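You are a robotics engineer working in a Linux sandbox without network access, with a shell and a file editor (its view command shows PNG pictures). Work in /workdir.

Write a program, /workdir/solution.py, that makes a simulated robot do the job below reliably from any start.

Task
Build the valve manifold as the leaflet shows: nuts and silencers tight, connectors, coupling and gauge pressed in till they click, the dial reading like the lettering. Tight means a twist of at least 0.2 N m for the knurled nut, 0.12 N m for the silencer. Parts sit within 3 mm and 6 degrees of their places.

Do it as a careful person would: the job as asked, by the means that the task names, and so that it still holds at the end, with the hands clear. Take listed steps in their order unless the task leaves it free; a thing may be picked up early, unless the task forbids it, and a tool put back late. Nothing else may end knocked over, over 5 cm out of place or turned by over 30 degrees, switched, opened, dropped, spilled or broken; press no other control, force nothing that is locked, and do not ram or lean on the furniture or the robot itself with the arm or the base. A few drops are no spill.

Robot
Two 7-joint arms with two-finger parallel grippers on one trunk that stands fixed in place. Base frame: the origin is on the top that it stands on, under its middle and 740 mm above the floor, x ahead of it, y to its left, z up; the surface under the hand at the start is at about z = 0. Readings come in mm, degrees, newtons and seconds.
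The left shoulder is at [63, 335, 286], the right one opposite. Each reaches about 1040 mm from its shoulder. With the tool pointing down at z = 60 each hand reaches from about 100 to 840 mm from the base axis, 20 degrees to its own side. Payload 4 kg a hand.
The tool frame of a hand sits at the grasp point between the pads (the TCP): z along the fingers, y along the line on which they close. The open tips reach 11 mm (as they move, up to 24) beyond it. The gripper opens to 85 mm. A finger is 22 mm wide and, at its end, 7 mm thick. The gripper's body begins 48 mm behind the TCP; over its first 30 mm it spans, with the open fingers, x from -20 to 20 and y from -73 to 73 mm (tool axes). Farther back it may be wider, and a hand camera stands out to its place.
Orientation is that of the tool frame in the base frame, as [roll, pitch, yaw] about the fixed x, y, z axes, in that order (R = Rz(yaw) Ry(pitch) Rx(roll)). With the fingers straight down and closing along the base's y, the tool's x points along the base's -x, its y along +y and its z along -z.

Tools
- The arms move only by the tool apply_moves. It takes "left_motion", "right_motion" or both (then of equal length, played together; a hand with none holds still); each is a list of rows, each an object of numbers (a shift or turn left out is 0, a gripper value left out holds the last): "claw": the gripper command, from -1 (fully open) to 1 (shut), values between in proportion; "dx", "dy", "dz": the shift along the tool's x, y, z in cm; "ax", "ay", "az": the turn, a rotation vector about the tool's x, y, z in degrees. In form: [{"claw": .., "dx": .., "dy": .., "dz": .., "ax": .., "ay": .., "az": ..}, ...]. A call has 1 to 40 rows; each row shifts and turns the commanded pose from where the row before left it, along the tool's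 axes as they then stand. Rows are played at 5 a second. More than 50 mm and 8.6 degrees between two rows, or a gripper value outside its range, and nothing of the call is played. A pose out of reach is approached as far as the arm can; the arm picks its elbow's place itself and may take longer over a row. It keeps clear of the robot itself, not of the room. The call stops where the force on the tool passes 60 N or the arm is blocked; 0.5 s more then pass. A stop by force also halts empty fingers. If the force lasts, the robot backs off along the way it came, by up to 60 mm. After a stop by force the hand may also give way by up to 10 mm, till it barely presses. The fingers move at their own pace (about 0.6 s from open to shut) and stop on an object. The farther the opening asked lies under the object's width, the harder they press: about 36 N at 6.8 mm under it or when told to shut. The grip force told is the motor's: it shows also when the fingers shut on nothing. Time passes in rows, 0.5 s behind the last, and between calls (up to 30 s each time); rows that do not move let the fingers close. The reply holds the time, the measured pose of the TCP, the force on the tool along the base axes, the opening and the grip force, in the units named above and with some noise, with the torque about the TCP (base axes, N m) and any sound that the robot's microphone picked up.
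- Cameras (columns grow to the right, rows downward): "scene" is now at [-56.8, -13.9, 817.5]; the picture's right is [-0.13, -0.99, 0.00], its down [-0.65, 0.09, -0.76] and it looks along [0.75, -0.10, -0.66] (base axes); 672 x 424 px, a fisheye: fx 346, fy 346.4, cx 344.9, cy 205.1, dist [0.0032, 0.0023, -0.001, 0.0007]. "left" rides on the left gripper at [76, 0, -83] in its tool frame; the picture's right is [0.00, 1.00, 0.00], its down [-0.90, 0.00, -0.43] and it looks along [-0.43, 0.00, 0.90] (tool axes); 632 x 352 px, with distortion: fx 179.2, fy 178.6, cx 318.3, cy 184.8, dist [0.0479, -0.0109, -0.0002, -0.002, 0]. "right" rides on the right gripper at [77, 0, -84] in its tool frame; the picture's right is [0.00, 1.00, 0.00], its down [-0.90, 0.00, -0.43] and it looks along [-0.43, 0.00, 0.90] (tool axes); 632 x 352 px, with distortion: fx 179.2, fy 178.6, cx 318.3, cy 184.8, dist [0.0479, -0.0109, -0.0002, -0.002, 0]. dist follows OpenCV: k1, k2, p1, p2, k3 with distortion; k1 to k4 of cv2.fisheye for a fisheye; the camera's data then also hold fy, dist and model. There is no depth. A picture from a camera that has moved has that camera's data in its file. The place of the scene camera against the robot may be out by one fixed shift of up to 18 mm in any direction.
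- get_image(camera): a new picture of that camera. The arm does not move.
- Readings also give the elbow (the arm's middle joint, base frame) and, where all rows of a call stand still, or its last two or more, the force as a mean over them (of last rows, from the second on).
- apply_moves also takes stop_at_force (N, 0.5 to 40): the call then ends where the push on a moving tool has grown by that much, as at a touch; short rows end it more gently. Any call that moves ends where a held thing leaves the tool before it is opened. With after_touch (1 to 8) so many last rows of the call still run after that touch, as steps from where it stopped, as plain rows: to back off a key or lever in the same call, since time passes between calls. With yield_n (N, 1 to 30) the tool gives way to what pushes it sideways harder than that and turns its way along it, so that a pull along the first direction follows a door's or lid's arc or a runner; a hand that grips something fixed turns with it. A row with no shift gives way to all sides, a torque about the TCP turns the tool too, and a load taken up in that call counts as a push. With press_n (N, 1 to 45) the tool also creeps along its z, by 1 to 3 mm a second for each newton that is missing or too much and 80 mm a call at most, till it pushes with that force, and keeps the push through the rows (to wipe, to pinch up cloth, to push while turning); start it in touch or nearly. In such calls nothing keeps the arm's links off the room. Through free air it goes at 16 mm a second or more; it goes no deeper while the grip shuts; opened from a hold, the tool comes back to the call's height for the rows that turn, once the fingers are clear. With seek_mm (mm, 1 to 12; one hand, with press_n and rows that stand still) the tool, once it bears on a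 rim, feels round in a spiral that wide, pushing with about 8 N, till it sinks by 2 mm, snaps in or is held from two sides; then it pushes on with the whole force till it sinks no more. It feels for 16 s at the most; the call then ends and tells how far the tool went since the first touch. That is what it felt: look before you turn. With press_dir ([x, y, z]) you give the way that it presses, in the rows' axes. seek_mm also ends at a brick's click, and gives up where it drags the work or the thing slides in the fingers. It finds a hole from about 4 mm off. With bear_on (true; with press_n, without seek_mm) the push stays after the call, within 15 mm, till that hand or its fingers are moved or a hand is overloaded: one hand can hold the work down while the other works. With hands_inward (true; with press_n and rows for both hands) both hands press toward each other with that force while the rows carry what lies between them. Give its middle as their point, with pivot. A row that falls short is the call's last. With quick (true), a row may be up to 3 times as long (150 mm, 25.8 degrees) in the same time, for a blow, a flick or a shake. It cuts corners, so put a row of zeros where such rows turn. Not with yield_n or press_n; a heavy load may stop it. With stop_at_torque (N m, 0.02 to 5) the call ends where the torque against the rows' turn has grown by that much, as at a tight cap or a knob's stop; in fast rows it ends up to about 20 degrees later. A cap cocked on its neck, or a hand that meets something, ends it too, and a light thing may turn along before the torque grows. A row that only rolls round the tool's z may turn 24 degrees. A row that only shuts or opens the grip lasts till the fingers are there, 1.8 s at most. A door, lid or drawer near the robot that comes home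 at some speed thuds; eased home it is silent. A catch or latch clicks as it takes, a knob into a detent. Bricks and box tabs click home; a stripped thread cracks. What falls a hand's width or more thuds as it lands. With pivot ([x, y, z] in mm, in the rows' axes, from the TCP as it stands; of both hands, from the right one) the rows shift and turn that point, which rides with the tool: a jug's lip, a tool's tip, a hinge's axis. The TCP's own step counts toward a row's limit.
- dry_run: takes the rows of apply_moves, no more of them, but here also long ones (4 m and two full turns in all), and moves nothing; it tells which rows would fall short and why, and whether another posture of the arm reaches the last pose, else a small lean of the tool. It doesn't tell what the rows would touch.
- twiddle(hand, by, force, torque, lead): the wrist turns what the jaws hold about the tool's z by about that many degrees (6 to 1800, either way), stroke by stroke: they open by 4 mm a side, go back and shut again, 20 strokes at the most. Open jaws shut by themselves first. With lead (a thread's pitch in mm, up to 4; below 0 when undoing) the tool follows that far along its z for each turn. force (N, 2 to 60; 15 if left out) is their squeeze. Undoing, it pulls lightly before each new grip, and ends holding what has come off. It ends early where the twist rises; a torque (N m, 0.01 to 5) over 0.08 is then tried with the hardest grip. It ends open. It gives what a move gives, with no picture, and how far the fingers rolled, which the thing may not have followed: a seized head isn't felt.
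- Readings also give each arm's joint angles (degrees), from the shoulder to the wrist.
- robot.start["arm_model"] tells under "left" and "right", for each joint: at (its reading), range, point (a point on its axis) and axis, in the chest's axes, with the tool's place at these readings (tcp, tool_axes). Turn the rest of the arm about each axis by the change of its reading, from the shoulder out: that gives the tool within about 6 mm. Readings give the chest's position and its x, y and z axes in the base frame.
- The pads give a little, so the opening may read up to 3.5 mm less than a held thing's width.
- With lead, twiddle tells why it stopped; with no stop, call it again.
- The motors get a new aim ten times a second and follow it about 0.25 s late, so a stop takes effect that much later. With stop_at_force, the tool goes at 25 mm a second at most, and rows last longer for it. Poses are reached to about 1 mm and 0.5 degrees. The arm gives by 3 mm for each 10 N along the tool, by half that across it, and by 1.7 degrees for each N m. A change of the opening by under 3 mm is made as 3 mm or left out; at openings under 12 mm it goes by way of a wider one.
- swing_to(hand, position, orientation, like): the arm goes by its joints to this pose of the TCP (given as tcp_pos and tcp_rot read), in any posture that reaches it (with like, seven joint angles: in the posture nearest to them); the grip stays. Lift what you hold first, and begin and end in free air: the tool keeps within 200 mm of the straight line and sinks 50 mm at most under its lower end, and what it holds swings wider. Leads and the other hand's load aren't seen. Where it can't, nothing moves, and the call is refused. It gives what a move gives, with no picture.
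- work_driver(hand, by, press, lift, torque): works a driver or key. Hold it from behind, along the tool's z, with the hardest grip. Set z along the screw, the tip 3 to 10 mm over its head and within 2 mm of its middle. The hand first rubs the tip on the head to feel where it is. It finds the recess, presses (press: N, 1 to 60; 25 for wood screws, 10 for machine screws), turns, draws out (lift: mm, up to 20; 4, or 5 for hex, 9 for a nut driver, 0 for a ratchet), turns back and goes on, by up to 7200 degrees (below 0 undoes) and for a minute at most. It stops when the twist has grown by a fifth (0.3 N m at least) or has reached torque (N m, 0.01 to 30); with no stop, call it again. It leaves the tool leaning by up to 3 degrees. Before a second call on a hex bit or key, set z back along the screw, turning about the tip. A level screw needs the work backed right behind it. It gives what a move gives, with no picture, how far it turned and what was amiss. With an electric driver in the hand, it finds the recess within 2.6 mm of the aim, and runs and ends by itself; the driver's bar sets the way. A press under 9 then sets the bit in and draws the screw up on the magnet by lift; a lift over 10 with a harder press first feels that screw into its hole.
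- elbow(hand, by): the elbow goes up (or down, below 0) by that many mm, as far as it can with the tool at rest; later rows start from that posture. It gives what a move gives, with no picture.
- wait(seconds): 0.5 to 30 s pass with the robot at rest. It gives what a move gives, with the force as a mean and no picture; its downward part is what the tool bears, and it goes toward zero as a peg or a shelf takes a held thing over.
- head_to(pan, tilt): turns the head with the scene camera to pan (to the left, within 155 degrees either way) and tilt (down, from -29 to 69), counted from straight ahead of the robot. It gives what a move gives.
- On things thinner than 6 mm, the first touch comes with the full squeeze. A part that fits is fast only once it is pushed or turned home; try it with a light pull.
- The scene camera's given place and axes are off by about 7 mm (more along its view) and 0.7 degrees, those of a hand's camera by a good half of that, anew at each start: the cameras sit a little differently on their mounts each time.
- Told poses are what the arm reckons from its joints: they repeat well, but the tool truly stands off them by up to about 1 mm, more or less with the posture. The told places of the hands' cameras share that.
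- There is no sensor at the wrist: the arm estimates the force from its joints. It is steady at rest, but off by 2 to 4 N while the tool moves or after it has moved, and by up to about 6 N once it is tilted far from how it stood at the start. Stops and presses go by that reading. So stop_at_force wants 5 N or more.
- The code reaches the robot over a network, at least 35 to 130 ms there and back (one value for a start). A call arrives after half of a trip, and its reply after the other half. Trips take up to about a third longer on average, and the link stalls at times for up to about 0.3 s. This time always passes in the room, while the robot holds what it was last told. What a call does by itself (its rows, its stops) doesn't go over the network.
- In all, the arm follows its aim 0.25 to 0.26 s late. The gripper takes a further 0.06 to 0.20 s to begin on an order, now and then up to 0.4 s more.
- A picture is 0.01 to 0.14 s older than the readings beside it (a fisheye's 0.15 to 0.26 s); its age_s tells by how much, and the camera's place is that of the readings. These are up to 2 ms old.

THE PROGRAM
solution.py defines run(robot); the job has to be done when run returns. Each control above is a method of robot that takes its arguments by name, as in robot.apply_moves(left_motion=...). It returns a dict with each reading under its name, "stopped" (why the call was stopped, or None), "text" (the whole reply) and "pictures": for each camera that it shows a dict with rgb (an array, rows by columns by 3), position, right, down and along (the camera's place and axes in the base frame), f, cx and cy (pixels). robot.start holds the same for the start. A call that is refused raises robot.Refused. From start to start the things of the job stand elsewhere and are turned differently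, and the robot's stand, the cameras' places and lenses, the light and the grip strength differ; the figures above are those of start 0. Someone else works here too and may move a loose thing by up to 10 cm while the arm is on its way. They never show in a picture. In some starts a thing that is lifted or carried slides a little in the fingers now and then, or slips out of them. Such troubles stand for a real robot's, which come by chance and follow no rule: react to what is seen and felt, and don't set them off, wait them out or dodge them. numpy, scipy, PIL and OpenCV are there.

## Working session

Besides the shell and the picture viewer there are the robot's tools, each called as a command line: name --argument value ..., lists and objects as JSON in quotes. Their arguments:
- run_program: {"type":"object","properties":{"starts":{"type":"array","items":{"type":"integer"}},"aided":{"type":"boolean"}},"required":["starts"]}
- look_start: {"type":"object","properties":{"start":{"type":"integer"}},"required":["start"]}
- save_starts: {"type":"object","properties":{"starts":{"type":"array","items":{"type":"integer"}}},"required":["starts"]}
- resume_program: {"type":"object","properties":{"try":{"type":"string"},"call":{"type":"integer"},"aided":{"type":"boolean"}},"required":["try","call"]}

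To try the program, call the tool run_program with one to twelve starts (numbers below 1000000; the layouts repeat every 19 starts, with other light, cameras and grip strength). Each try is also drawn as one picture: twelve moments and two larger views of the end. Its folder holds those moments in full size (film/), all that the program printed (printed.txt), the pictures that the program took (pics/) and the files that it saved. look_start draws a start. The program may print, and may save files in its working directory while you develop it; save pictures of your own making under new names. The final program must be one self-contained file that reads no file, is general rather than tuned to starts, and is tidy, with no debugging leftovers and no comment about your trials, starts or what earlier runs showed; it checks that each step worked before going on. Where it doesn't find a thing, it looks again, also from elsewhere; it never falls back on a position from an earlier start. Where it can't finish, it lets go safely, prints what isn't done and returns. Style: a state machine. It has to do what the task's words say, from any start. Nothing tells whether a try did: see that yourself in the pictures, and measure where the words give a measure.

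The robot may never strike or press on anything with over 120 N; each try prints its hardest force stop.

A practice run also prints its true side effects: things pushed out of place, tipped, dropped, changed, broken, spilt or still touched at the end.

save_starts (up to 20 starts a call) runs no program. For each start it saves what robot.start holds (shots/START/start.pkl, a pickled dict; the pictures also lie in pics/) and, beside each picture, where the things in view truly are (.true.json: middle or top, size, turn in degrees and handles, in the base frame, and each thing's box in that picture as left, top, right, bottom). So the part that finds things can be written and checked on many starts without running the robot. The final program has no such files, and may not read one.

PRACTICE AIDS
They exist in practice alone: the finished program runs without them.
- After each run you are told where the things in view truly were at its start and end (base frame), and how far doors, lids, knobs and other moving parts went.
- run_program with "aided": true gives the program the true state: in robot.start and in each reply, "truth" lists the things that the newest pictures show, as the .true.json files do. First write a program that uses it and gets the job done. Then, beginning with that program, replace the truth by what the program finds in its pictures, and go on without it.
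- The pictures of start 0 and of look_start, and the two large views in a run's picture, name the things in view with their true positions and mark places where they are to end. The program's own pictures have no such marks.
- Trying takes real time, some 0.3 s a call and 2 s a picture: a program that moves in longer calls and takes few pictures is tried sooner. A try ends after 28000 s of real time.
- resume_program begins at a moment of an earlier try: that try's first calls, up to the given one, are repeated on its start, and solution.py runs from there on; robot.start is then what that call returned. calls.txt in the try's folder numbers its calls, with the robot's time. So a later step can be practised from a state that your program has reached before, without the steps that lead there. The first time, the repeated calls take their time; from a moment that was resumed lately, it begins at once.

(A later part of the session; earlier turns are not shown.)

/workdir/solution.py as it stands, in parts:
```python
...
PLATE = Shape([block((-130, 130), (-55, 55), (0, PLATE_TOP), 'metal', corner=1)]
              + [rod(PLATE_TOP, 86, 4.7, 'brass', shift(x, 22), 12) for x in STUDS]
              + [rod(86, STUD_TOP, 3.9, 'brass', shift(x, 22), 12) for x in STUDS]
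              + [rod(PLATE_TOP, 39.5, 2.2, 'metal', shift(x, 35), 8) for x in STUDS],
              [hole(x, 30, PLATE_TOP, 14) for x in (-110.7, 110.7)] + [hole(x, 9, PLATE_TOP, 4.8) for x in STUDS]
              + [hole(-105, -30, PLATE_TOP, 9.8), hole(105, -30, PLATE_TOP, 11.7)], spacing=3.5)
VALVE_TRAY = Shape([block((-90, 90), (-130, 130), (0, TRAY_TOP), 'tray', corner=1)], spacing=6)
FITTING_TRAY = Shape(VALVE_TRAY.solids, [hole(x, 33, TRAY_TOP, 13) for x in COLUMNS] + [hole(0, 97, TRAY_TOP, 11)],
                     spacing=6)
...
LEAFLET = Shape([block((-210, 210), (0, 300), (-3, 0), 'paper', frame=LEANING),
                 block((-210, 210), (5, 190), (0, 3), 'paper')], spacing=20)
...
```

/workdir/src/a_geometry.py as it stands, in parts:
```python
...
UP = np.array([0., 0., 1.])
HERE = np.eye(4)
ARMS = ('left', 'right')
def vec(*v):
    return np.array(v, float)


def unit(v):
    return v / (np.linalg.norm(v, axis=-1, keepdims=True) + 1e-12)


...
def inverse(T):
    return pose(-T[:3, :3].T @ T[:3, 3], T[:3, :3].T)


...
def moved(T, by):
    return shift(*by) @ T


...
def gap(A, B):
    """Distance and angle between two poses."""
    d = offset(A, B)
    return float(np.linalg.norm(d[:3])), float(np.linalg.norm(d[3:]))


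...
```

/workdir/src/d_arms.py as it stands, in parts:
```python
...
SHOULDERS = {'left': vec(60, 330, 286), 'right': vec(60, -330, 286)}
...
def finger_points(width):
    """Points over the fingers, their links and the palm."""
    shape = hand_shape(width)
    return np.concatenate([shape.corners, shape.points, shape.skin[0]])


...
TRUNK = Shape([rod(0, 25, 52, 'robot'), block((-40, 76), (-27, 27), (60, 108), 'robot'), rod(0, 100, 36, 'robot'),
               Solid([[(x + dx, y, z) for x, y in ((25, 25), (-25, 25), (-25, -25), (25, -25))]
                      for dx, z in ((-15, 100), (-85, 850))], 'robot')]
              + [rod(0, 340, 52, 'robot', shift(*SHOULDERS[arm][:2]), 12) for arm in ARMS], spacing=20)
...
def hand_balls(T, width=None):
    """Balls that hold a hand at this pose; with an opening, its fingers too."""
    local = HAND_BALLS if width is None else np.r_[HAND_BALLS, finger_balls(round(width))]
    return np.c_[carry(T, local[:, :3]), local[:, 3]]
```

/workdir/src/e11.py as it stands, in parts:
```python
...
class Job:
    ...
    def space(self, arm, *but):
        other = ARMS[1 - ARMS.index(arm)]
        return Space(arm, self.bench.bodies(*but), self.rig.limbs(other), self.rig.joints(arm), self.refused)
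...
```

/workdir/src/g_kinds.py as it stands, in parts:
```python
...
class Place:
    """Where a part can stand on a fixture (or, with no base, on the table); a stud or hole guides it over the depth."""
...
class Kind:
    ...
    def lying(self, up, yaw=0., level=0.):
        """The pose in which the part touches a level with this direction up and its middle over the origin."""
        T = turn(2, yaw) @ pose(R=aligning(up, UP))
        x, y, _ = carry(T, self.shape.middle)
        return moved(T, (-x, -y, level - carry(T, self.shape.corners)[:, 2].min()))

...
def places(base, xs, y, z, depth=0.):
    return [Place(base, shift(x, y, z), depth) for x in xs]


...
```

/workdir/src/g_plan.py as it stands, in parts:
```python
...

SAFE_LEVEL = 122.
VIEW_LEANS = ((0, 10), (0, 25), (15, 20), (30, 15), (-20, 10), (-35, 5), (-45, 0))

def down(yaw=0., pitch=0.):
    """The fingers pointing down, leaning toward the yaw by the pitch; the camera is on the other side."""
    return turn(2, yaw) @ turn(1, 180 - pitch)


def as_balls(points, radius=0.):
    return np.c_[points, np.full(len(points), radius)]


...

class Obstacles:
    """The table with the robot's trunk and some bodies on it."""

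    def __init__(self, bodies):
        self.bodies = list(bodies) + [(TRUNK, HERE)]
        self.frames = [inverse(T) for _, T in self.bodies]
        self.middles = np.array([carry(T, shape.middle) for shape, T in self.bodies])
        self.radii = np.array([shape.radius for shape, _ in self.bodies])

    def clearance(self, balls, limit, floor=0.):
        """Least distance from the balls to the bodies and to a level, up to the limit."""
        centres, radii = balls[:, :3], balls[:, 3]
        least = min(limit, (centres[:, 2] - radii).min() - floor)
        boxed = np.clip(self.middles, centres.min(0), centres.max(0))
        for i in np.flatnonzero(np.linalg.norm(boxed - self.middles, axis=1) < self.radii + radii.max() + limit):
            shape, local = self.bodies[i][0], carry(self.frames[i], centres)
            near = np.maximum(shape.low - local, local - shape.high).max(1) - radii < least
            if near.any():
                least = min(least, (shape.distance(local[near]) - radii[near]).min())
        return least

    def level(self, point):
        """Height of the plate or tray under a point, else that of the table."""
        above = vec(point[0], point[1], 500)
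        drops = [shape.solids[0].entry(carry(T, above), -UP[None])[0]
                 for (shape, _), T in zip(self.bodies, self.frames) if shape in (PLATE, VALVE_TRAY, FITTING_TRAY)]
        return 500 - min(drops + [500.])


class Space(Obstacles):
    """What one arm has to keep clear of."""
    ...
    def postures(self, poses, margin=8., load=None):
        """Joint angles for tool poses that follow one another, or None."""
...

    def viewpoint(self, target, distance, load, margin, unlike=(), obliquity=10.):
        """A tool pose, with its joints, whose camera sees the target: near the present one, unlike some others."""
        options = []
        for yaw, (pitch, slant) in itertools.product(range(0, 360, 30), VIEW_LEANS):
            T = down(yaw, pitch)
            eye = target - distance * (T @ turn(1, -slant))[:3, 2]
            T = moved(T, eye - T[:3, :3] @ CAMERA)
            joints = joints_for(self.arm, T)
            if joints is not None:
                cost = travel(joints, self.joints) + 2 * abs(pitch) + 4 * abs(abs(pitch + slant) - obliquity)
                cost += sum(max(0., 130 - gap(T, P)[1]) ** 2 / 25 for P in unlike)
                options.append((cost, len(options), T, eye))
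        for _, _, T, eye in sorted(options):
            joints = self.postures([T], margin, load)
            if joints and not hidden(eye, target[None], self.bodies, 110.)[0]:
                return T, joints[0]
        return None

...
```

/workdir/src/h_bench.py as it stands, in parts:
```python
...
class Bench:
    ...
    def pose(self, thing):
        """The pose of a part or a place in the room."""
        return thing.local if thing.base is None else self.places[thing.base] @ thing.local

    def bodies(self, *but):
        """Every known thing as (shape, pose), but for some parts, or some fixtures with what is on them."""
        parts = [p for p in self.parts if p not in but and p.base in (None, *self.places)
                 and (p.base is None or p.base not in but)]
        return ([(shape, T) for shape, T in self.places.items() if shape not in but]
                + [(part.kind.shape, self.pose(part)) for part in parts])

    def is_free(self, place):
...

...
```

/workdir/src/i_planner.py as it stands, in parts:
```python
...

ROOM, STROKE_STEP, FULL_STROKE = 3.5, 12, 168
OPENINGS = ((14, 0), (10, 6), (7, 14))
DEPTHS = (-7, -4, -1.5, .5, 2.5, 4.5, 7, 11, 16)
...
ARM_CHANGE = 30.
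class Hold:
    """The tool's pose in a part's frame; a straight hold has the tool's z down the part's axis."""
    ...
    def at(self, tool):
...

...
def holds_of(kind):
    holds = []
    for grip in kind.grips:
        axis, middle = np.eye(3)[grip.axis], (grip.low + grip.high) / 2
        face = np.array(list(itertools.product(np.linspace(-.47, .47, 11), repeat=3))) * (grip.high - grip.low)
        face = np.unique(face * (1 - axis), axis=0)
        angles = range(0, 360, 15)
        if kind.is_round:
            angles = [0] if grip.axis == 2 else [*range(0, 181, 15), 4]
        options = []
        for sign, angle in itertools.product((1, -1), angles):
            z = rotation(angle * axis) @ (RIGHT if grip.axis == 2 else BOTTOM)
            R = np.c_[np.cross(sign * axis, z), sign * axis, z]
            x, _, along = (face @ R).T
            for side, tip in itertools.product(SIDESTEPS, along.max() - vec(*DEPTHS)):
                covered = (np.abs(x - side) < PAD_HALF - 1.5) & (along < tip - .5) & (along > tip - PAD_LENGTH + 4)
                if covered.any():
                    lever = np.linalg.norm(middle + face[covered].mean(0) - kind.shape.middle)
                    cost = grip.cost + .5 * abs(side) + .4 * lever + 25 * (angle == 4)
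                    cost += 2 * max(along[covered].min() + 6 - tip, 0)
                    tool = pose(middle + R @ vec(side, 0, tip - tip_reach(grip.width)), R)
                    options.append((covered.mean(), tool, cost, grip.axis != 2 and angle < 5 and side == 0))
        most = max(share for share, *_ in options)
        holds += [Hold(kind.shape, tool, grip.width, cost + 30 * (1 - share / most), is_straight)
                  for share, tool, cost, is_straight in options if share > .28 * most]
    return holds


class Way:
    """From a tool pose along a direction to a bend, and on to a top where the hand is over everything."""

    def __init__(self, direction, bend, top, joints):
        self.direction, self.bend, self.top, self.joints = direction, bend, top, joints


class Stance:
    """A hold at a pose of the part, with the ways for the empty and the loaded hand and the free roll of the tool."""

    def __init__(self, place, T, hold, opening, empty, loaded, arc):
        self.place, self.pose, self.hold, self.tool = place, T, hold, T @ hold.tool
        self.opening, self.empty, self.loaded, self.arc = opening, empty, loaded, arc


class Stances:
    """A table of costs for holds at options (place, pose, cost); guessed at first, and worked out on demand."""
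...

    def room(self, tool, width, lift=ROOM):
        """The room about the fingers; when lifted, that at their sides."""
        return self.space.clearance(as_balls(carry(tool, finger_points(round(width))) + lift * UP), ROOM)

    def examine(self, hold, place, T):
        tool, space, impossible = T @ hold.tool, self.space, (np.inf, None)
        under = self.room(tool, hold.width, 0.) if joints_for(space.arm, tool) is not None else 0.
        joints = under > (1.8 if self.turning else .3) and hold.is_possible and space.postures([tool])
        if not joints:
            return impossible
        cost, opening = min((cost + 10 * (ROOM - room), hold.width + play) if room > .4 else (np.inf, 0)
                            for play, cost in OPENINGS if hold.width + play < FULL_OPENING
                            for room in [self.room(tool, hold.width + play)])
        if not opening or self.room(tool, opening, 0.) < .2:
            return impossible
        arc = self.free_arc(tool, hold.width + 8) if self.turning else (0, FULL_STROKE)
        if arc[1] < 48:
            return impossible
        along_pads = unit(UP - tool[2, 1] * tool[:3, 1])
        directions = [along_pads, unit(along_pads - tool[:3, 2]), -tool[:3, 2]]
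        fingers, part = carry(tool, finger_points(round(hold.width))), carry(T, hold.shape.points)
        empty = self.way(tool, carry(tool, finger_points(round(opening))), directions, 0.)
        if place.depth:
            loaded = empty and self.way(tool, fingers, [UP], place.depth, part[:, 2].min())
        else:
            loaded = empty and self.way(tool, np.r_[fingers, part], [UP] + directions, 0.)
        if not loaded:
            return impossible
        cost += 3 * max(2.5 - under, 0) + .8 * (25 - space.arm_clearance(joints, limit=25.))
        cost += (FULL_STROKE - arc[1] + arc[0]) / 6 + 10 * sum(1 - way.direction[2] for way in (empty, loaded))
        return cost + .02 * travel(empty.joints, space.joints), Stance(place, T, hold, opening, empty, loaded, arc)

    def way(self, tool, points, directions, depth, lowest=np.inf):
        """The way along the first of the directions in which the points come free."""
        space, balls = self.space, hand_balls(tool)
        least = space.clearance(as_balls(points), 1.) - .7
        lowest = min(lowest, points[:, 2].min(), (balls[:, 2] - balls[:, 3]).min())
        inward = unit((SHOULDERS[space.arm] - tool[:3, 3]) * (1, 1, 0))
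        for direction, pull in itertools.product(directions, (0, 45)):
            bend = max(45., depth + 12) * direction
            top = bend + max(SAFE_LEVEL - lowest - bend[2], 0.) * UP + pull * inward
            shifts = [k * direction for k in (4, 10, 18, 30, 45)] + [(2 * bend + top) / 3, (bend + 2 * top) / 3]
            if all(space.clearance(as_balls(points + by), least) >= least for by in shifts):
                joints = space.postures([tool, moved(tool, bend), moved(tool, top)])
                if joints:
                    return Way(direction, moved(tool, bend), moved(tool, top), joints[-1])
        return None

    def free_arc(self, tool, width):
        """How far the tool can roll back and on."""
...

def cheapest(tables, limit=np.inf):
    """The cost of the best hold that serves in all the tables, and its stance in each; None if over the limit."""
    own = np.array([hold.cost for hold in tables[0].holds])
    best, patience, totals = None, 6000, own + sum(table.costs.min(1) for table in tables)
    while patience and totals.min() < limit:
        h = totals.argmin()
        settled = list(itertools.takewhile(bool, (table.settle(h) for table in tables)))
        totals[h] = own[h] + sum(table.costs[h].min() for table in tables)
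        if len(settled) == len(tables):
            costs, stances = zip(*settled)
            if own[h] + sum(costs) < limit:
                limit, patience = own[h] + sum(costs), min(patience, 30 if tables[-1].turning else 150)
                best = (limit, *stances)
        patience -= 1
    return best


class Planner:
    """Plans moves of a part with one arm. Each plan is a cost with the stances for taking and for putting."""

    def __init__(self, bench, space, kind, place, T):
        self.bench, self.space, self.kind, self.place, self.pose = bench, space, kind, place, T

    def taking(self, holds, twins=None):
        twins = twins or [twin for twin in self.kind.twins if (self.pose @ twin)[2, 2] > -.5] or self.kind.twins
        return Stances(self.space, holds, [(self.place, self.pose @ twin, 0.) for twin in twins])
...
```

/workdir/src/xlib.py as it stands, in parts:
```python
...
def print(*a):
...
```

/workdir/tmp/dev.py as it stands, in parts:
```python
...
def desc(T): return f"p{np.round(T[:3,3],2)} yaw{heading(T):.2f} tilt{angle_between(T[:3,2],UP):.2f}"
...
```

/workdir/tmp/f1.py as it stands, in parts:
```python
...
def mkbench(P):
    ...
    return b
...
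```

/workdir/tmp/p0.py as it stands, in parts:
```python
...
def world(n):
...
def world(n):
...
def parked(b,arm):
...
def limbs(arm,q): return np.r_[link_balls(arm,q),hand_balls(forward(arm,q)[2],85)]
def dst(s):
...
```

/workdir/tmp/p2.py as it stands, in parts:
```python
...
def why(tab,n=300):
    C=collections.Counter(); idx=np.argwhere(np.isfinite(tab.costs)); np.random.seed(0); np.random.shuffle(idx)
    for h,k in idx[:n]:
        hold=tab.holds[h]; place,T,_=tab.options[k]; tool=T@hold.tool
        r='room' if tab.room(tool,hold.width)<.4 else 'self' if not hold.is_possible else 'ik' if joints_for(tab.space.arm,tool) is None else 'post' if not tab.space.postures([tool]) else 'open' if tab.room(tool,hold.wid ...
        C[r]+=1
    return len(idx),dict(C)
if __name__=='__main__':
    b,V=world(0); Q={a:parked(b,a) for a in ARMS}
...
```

View /workdir/tmp/m.png

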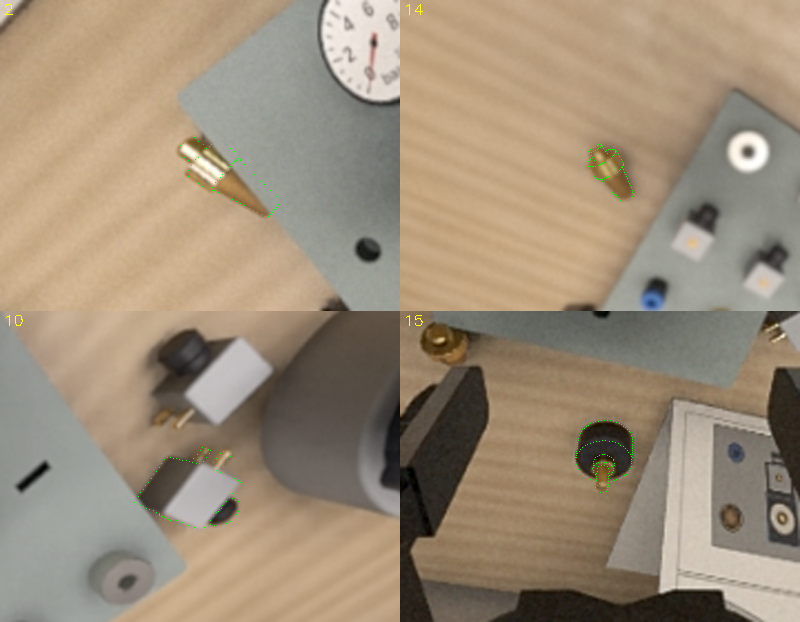

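```bash
cd /workdir; python - <<'E'
p='/workdir/src/i_planner.py'; s=open(p).read()
# move room / way / free_arc to Space
a=s.index('    def room(self, tool'); b=s.index('    def examine'); room=s[a:b]; s=s[:a]+s[b:]
a=s.index('    def way(self, tool'); b=s.index('\ndef cheapest'); way=s[a:b]; s=s[:a]+s[b:]
a=s.index('class Way:'); b=s.index('class Stance:'); Way=s[a:b]; s=s[:a]+s[b:]
s=s.replace('self.room(','space.room(').replace('self.way(','space.way(').replace('self.free_arc(','space.free_arc(')
s=s.replace("ROOM, STROKE_STEP, FULL_STROKE = 3.5, 12, 168\n","")
s=s.replace("""        along_pads = unit(UP - tool[2, 1] * tool[:3, 1])
        directions = [along_pads, unit(along_pads - tool[:3, 2]), -tool[:3, 2]]
        fingers, part""","""        directions = along_pads(tool)
        fingers, part""")
moved_=(room+way).replace('self.space.','self.').replace('space, balls = self.space, hand_balls(tool)','balls = hand_balls(tool)').replace('space.','self.')
g=open('/workdir/src/g_plan.py').read()
g=g.replace("SAFE_LEVEL = 122.\n","SAFE_LEVEL, ROOM, STROKE_STEP, FULL_STROKE = 122., 3.5, 12, 168\n")
g=g.replace("class Obstacles:",'''def along_pads(tool):
    """Directions in which a hand can leave what lies between its pads, the steepest first."""
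    steepest = unit(UP - tool[2, 1] * tool[:3, 1])
    return [steepest, unit(steepest - tool[:3, 2]), -tool[:3, 2]]


'''+Way+"class Obstacles:")
g=g.replace("    def viewpoint(",moved_.rstrip('\n')+"\n\n    def viewpoint(")
open('/workdir/src/g_plan.py','w').write(g)
s=s[:s.index('class Planner:')]+'''class Move:
    """One arm takes a part up at one stance and puts it down at another; with no opening it drags the part."""

    def __init__(self, arm, cost, take, put):
        self.arm, self.cost, self.take, self.put = arm, cost, take, put


class Planner:
    """Plans the next move of a part toward one of the seats. A source is a place with the part's pose there."""

    def __init__(self, bench, spaces, kind, seats):
        self.bench, self.spaces, self.kind, self.seats = bench, spaces, kind, seats

    def best(self, stage, sources, limit=np.inf):
        """The best move of a stage with any arm; the first arm is preferred."""
        move = None
        for extra, arm in zip((0., ARM_CHANGE), self.spaces):
            plan = stage(self, arm, sources, limit - extra)
            if plan:
                move = Move(arm, plan[0] + extra, *plan[1:])
                limit = move.cost
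        return move

    def taking(self, arm, holds, sources, twins=None):
        twins = twins or self.kind.twins
        options = [(place, T @ twin, 10. * (twin[2, 2] < 0)) for place, T in sources for twin in twins]
        return Stances(self.spaces[arm], holds, options)

    def putting(self, arm, holds, places):
        """Stances at the places; a gauge on its seat has to read one way, and a guided part may fall a little."""
        options, kind = [], self.kind
        for place in places:
            rolls = ROLLS if kind.is_round and place not in GAUGES.seats else [HERE]
            drops = (0., 3.5) if place.depth and (place in kind.pockets or kind is SEALS) else [0.]
            options += [(place, moved(self.bench.pose(place), drop * UP) @ roll, 4 * drop)
                        for roll in rolls for drop in drops]
        turning = bool(kind.thread) and places[0] in kind.seats and holds[0].is_straight
        return Stances(self.spaces[arm], holds, options, turning)

    def seating(self, arm, holds, sources, limit):
        twins = None
        if self.kind is GAUGES:
            holds, twins = [hold.at(roll @ hold.tool) for hold in holds for roll in ROLLS], [HERE]
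        return cheapest([self.taking(arm, holds, sources, twins), self.putting(arm, holds, self.seats)], limit)

    def to_seat(self, arm, sources, limit):
        fastened = self.kind.thread or self.kind.clicks
        return self.seating(arm, [h for h in holds_of(self.kind) if h.is_straight or not fastened], sources, limit)

    def to_seat_leaning(self, arm, sources, limit):
        most = 31 if self.kind.clicks else 61 if self.kind.thread else 0
        holds = [hold for hold in holds_of(self.kind) if not hold.is_straight and hold.lean < most]
        return self.seating(arm, holds, sources, limit) if holds else None

    def to_pocket(self, arm, sources, limit):
        holds, pockets = holds_of(self.kind), [pocket for pocket in self.kind.pockets if self.is_clear(arm, pocket)]
        if not pockets or sources[0][0] in self.kind.pockets:
            return None
        return cheapest([self.taking(arm, holds, sources), self.putting(arm, holds, pockets)], limit)

    def to_rest(self, arm, sources, limit):
        """To a rest on the table from which the part goes on well."""
        holds, best = holds_of(self.kind), None
        taking = self.taking(arm, holds, sources)
        for up in self.kind.rests if np.isfinite(taking.costs).any() else []:
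            rests = self.rests(arm, up)
            for _ in range(4):
                if not rests or not cheapest([taking, self.putting(arm, holds, rests)], limit):
                    break
                onward = [(rest, rest.local) for rest in rests]
                onward = self.best(Planner.to_seat, onward, limit) or self.best(Planner.to_pocket, onward, limit)
                if not onward:
                    break
                plan = cheapest([taking, self.putting(arm, holds, [onward.take.place])], limit - onward.cost)
                if plan:
                    limit = plan[0] + onward.cost
                    best = (limit, *plan[1:])
                    break
                rests.remove(onward.take.place)
        return best

    def to_the_open(self, arm, sources, limit):
        holds, rests = holds_of(self.kind), [rest for up in self.kind.rests for rest in self.rests(arm, up)]
        rests = [rest for rest in rests if gap(rest.local, sources[0][1])[0] > 60]
        return rests and cheapest([self.taking(arm, holds, sources), self.putting(arm, holds, rests)], limit)

    def by_dragging(self, arm, sources, limit):
        """Shut fingers bear on a part that can't be gripped, and draw it away from what it lies against."""
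        (place, T), space, shape = sources[0], self.spaces[arm], self.kind.shape
        skin, points = carry(T, shape.skin[0]), carry(T, shape.points) + ROOM * UP
        top, least = skin[skin[:, 2] > skin[:, 2].max() - 1.5].mean(0), space.clearance(as_balls(points), 1.) - 1
        options = []
        for by in (carry(turn(2, a), (45, 0, 0)) for a in range(0, 360, 20)):
            if all(space.clearance(as_balls(points + share * by), least) >= least for share in (.1, .2, .4, .7, 1)):
                cost = 3 * (40 - space.clearance(as_balls(points + by), 40., -100.))
                options += [(cost + abs(pitch), by, down(yaw, pitch))
                            for yaw in range(0, 360, 30) for pitch in (0, -15, -30, -45, 15, 30)]
        for cost, by, tool in sorted(options, key=lambda option: option[0]) if not place.depth else []:
            tips = carry(tool, finger_points(0))
            tool = moved(tool, top - tips[tips[:, 2] < tips[:, 2].min() + .5].mean(0))
            if cost < limit and all(space.room(moved(tool, share * by), 0, 0.) > .8 for share in (0, .3, .6, 1)):
                hold, ends = Hold(shape, inverse(T) @ tool, 0.), (tool, moved(tool, by))
                ways = [space.way(end, carry(end, finger_points(0)), along_pads(end), 0.) for end in ends]
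                if all(ways) and space.postures(ends):
                    return (cost, *(Stance(place, end @ inverse(hold.tool), hold, 0., way, way, None)
                                    for end, way in zip(ends, ways)))
        return None

    def is_clear(self, arm, place):
        """Whether nothing lies in the way of a part at this place."""
        points = carry(self.bench.pose(place), self.kind.shape.points) + (place.depth + 4) * UP
        return self.bench.is_free(place) and self.spaces[arm].clearance(as_balls(points), 2.) >= 2

    def rests(self, arm, up):
        return [Place(None, moved(self.kind.lying(up, yaw), spot))
                for spot in self.open_spots(arm) for yaw in range(0, 360, 30)]

    def open_spots(self, arm):
        """Points of the table between the fixtures and the robot that have much room around them."""
        corners = [carry(self.bench.places[f], f.corners) for f in (PLATE, VALVE_TRAY, FITTING_TRAY, LEAFLET)]
        hull = cv2.convexHull(np.concatenate(corners + [TRUNK.corners])[:, :2].astype(np.float32))
        spots, chosen = [], []
        for x, y in itertools.product(range(0, 800, 20), range(-700, 700, 20)):
            reach = math.hypot(x - SHOULDERS[arm][0], y - SHOULDERS[arm][1])
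            if 220 < reach < 640 and cv2.pointPolygonTest(hull, (x, y), True) > 40:
                room = self.spaces[arm].clearance(vec((x, y, 10, 0)), 110., -200.)
                away = np.linalg.norm(self.bench.pose(self.kind.pockets[0])[:2, 3] - (x, y))
                spots.append((room - .05 * abs(reach - 420) - .04 * away, room, vec(x, y, 0)))
        for _, room, spot in sorted(spots, key=lambda spot: -spot[0]):
            if room > 45 and all(np.linalg.norm(spot - other) > 100 for other in chosen):
                chosen.append(spot)
        return chosen[:2]


STAGES = (Planner.to_seat, Planner.to_pocket, Planner.to_seat_leaning, Planner.to_rest, Planner.to_the_open,
          Planner.by_dragging)
'''
open(p,'w').write(s)
E
cat > tmp/p1.py <<'E'
exec(open('/workdir/tmp/p0.py').read())
verbose=sys.argv[1]=='v'
for n in map(int,sys.argv[2:]):
    b,V=world(n); Q={a:parked(b,a) for a in ARMS}; arm='left'; t00=time.time(); moves=0
    for kind in KINDS:
        for _ in range(9):
            seats=[s for s in kind.seats if b.is_free(s)]
            parts=[p for p in b.parts if p.kind is kind and p.place not in kind.seats]
            if not seats: break
            if not parts: print(n,kind.name,'MISSING'); break
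            t=time.time(); best=None
            for stage in STAGES:
                for p in parts:
                    sp={a:Space(a,b.bodies(p),limbs(o,Q[o]),Q[a]) for a in sorted(ARMS,key=lambda a:a!=arm) for o in ARMS if o!=a}
                    r=Planner(b,sp,kind,seats).best(stage,[(p.place or Place(p.base,p.local),b.pose(p))],best[0].cost if best else np.inf)
                    if r: best=r,p
                if best: break
            if not best: print(n,kind.name,'NO PLAN',[(carry(inverse(b.places[FITTING_TRAY]),b.pose(p)[:3,3]).round(),b.pose(p)[2,:3].round(2)) for p in parts],round(time.time()-t)); break
            m,p=best; arm=m.arm; put=m.put; moves+=1
            if verbose or stage.__name__ not in('to_seat','to_pocket','to_seat_leaning') or m.cost>110: print(n,kind.name[:5],stage.__name__[3:],arm[0],f'c{m.cost:.0f} w{put.hold.width:.0f}',dst(m.take),'|',dst(put),f'{time.time()-t:.0f}s',flush=True)
            p.base,p.local,p.place=put.place.base,(put.place.local if put.place.base else put.pose),(put.place if put.place.base else None)
    print(n,'total',round(time.time()-t00),moves,flush=True)
E
export OMP_NUM_THREADS=1; (timeout 570 python tmp/p1.py a 1 2 5 7 11 16 17 > tmp/oa.txt 2>&1 & timeout 570 python tmp/p1.py b 10 14 15 9 18 > tmp/ob.txt 2>&1; wait); cat tmp/oa.txt tmp/ob.txt | sed 's/ sl0//g; s/ op14//g; s/lean//g'
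```

```text
1 silen rest l c168 w44 32^ sl12 slanted | 12^ sl12 slanted 14s
1 total 82 23
2 silen rest l c90 w23 27v sl1 | 27v 5s
2 silen dragging l c0 w0 0v op0 arcNone | 0v op0 arcNone 2s
2 silen rest l c76 w23 3^ | 3^ 8s
2 conne rest l c101 w38 1^ sl1 | 0^ 6s
2 coupl rest r c80 w19 15v sl15 slanted | 0^ 5s
2 total 90 28
5 seal  seat r c115 w32 15v | 15v op7 0s
5 seal  dragging r c103 w0 15v op0 arcNone | 15v op0 arcNone slanted 10s
5 seal  dragging r c103 w0 15v op0 arcNone | 15v op0 arcNone slanted 10s
5 seal  dragging r c103 w0 15v op0 arcNone | 15v op0 arcNone slanted 10s
5 seal  dragging r c103 w0 15v op0 arcNone | 15v op0 arcNone slanted 10s
5 seal  dragging r c103 w0 15v op0 arcNone | 15v op0 arcNone slanted 10s
5 seal  dragging r c103 w0 15v op0 arcNone | 15v op0 arcNone slanted 10s
5 seal  dragging r c103 w0 15v op0 arcNone | 15v op0 arcNone slanted 10s
5 conne rest l c90 w38 15v | 15v 31s
5 conne rest l c106 w38 30v | 30v 19s
5 coupl rest r c101 w37 0^ | 0^ 4s
5 total 176 32
7 silen rest l c148 w44 17v sl12 slanted | 12^ sl12 slanted 16s
7 seal  dragging r c103 w0 15v op0 arcNone | 15v op0 arcNone 8s
7 seal  dragging r c103 w0 15v op0 arcNone | 15v op0 arcNone 8s
7 seal  dragging r c103 w0 15v op0 arcNone | 15v op0 arcNone 8s
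7 seal  dragging r c103 w0 15v op0 arcNone | 15v op0 arcNone 8s
7 seal  dragging r c103 w0 15v op0 arcNone | 15v op0 arcNone 8s
7 seal  dragging r c103 w0 15v op0 arcNone | 15v op0 arcNone 8s
7 seal  dragging r c103 w0 15v op0 arcNone | 15v op0 arcNone 8s
7 total 121 28
11 silen rest l c140 w44 12^ sl12 slanted | 12^ sl12 slanted 15s
11 conne rest r c68 w38 0v | 0^ 3s
11 total 76 24
16 silen rest r c136 w23 15^ sl15 op7 slanted | 3^ 2s
10 silen rest l c76 w23 3^ | 3^ 11s
10 conne rest r c136 w36 15^ | 15^ 34s
10 conne dragging r c103 w0 30^ op0 arcNone | 30^ op0 arcNone 4s
10 conne rest r c126 w38 30v op10 slanted | 30v 4s
10 total 119 26
14 silen rest r c90 w23 5v sl4 | 3v 6s
14 gauge pocket r c120 w40 41v sl30 slanted | 60^ 1s
14 total 65 22
15 silen rest l c94 w23 11^ sl7 | 33^ 28s
15 silen rest l c163 w44 19v sl12 slanted | 19^ sl12 slanted 18s
15 conne rest l c117 w36 15v | 15v 24s
15 gauge rest l c70 w40 45^ | 45v 15s
15 total 145 29
9 silen rest r c150 w44 12^ sl12 slanted | 12v sl12 slanted 3s
9 gauge rest r c87 w40 60^ | 30v 11s
9 coupling MISSING
9 total 61 22
18 silen dragging l c29 w0 0v op0 arcNone | 0v op0 arcNone 3s
18 silen rest l c95 w23 33v | 33v 10s
18 conne rest l c95 w36 0v | 0v 17s
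18 total 90 25
```

```bash
cd /workdir; sed -i 's/tab\.room(tool,hold.width)<.4/tab.space.room(tool,hold.width,0.)<.3/; s/tab\.room/tab.space.room/g' tmp/p2.py; cat > tmp/p3.py <<'E'
exec(open('/workdir/tmp/p2.py').read().split("if __name__")[0])
for n in (5,7):
    b,V=world(n); Q={a:parked(b,a) for a in ARMS}; kind=SEALS
    print(n,desc(b.places[PLATE]),desc(b.places[VALVE_TRAY]))
    for p in [p for p in b.parts if p.kind is kind][:2]:
        print(b.pose(p)[:3,3].round())
        sp={a:Space(a,b.bodies(p),limbs(o,Q[o]),Q[a]) for a in ARMS for o in ARMS if o!=a}; pl=Planner(b,sp,kind,kind.seats)
        for a in ARMS[:1]:
            for w in (32,42):
              for lean in (15,30,45):
                H=[h for h in holds_of(kind) if round(h.lean)==lean and h.width==w]
                print('  ',a,w,lean,why(pl.taking(a,H,[(p.place,b.pose(p))]),200),why(pl.putting(a,H,kind.seats),200))
E
python tmp/p3.py
```

```text
5 p[223.62  46.08  -0.01] yaw-128.15 tilt0.00 p[278.63 396.22  -0.02] yaw-93.39 tilt0.01
[184. 463.  29.]
   left 32 15 (32, {'room': 16, 'ok': 15, 'ik': 1}) (46, {'open': 20, 'room': 12, 'ok': 8, 'ik': 6})
   left 32 30 (72, {'room': 58, 'ik': 7, 'ok': 7}) (0, {})
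   left 32 45 (82, {'room': 76, 'ok': 2, 'ik': 3, 'post': 1}) (0, {})
   left 42 15 (56, {'room': 28, 'ik': 14, 'ok': 14}) (84, {'ok': 60, 'room': 24})
   left 42 30 (66, {'ik': 8, 'room': 50, 'ok': 8}) (12, {'post': 8, 'ok': 4})
   left 42 45 (74, {'room': 66, 'ok': 4, 'ik': 4}) (0, {})
[180. 402.  29.]
   left 32 15 (0, {}) (46, {'open': 20, 'room': 12, 'ok': 8, 'ik': 6})
   left 32 30 (72, {'room': 58, 'ik': 7, 'ok': 7}) (0, {})
   left 32 45 (82, {'room': 76, 'ok': 2, 'ik': 3, 'post': 1}) (0, {})
   left 42 15 (0, {}) (84, {'ok': 60, 'room': 24})
   left 42 30 (66, {'ik': 8, 'room': 50, 'ok': 8}) (12, {'post': 8, 'ok': 4})
   left 42 45 (74, {'room': 66, 'ok': 4, 'ik': 4}) (0, {})
7 p[168.75  17.49  -0.01] yaw-71.84 tilt0.01 p[272.39 350.75   0.01] yaw-85.80 tilt0.00
[169. 404.  29.]
   left 32 15 (0, {}) (48, {'room': 12, 'open': 20, 'post': 6, 'ok': 10})
   left 32 30 (72, {'room': 58, 'ik': 7, 'ok': 7}) (0, {})
   left 32 45 (82, {'room': 76, 'ok': 2, 'ik': 3, 'post': 1}) (0, {})
   left 42 15 (0, {}) (68, {'ok': 32, 'room': 20, 'ik': 16})
   left 42 30 (58, {'ik': 8, 'room': 42, 'ok': 8}) (6, {'ok': 1, 'ik': 3, 'post': 2})
   left 42 45 (74, {'room': 66, 'ok': 4, 'ik': 4}) (0, {})
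[174. 344.  29.]
   left 32 15 (0, {}) (48, {'room': 12, 'open': 20, 'post': 6, 'ok': 10})
   left 32 30 (72, {'room': 58, 'ik': 7, 'ok': 7}) (0, {})
   left 32 45 (82, {'room': 76, 'ok': 2, 'ik': 3, 'post': 1}) (0, {})
   left 42 15 (0, {}) (68, {'ok': 32, 'room': 20, 'ik': 16})
   left 42 30 (0, {}) (6, {'ok': 1, 'ik': 3, 'post': 2})
   left 42 45 (118, {'room': 106, 'ik': 6, 'ok': 6}) (0, {})
```

```bash
cd /workdir; sed -i 's/^DEPTHS = .*/DEPTHS = (-7, -4, -1.5, .5, 2.5, 4.5, 6.5, 8.5, 10.5, 13, 16)/; s/^SIDESTEPS = .*/SIDESTEPS = (0, 3.5, -3.5, 7, -7, 10, -10)/; s/share > .28 \* most/share > .25 * most/' src/i_planner.py; python tmp/p3.py | head -16; export OMP_NUM_THREADS=1; (timeout 500 python tmp/p1.py v 5 2>&1 | grep -E "seal|valve|coil|total" > tmp/oa.txt  & timeout 500 python tmp/p1.py v 7 2>&1 | grep -E "seal|valve|coil|total" > tmp/ob.txt; wait); cat tmp/oa.txt tmp/ob.txt | sed 's/ sl0//g; s/ op14//g; s/lean//g'
```

```text
5 p[223.62  46.08  -0.01] yaw-128.15 tilt0.00 p[278.63 396.22  -0.02] yaw-93.39 tilt0.01
[184. 463.  29.]
   left 32 15 (50, {'ik': 3, 'room': 26, 'ok': 21}) (92, {'open': 40, 'ok': 26, 'room': 12, 'ik': 14})
   left 32 30 (116, {'room': 86, 'ik': 15, 'ok': 15}) (20, {'room': 8, 'ok': 8, 'ik': 4})
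   left 32 45 (132, {'room': 116, 'ik': 8, 'ok': 2, 'post': 6}) (0, {})
   left 42 15 (72, {'ok': 17, 'room': 36, 'ik': 19}) (96, {'room': 24, 'ok': 72})
   left 42 30 (106, {'room': 70, 'ik': 18, 'ok': 18}) (60, {'post': 16, 'ok': 20, 'room': 24})
   left 42 45 (122, {'room': 100, 'ok': 11, 'ik': 11}) (24, {'room': 20, 'way': 2, 'ok': 2})
[180. 402.  29.]
   left 32 15 (0, {}) (92, {'open': 40, 'ok': 26, 'room': 12, 'ik': 14})
   left 32 30 (116, {'room': 86, 'ik': 15, 'ok': 15}) (20, {'room': 8, 'ok': 8, 'ik': 4})
   left 32 45 (132, {'room': 116, 'ik': 8, 'ok': 2, 'post': 6}) (0, {})
   left 42 15 (0, {}) (96, {'room': 24, 'ok': 72})
   left 42 30 (106, {'room': 70, 'ik': 18, 'ok': 18}) (60, {'post': 16, 'ok': 20, 'room': 24})
   left 42 45 (122, {'room': 100, 'ok': 11, 'ik': 11}) (24, {'room': 20, 'way': 2, 'ok': 2})
7 p[168.75  17.49  -0.01] yaw-71.84 tilt0.01 p[272.39 350.75   0.01] yaw-85.80 tilt0.00
5 seal  seat l c59 w42 30v | 30v 2s
5 seal  seat l c63 w32 30v | 30v 1s
5 seal  seat l c65 w32 30v | 30v 0s
5 valve seat l c37 w52 15v | 15v 8s
5 valve seat l c37 w32 30v | 30v 4s
5 valve seat l c37 w32 30v | 30v 1s
5 coil seat l c19 w30 0^ | 0^ 3s
5 coil seat l c20 w30 0^ | 0^ 2s
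5 coil seat l c20 w30 0^ | 0^ 1s
5 total 116 26
7 seal  seat r c57 w42 15v | 15v 3s
7 seal  seat r c79 w32 15v | 15v 1s
7 seal  seat l c93 w32 30v | 30v 0s
7 valve seat l c37 w32 30v | 30v 7s
7 valve seat l c37 w32 30v | 30v 4s
7 valve seat l c37 w32 30v | 30v 1s
7 coil seat l c20 w30 0^ | 0^ 3s
7 coil seat l c20 w30 0^ | 0^ 2s
7 coil seat l c21 w30 0^ | 0^ 1s
7 total 61 22
```

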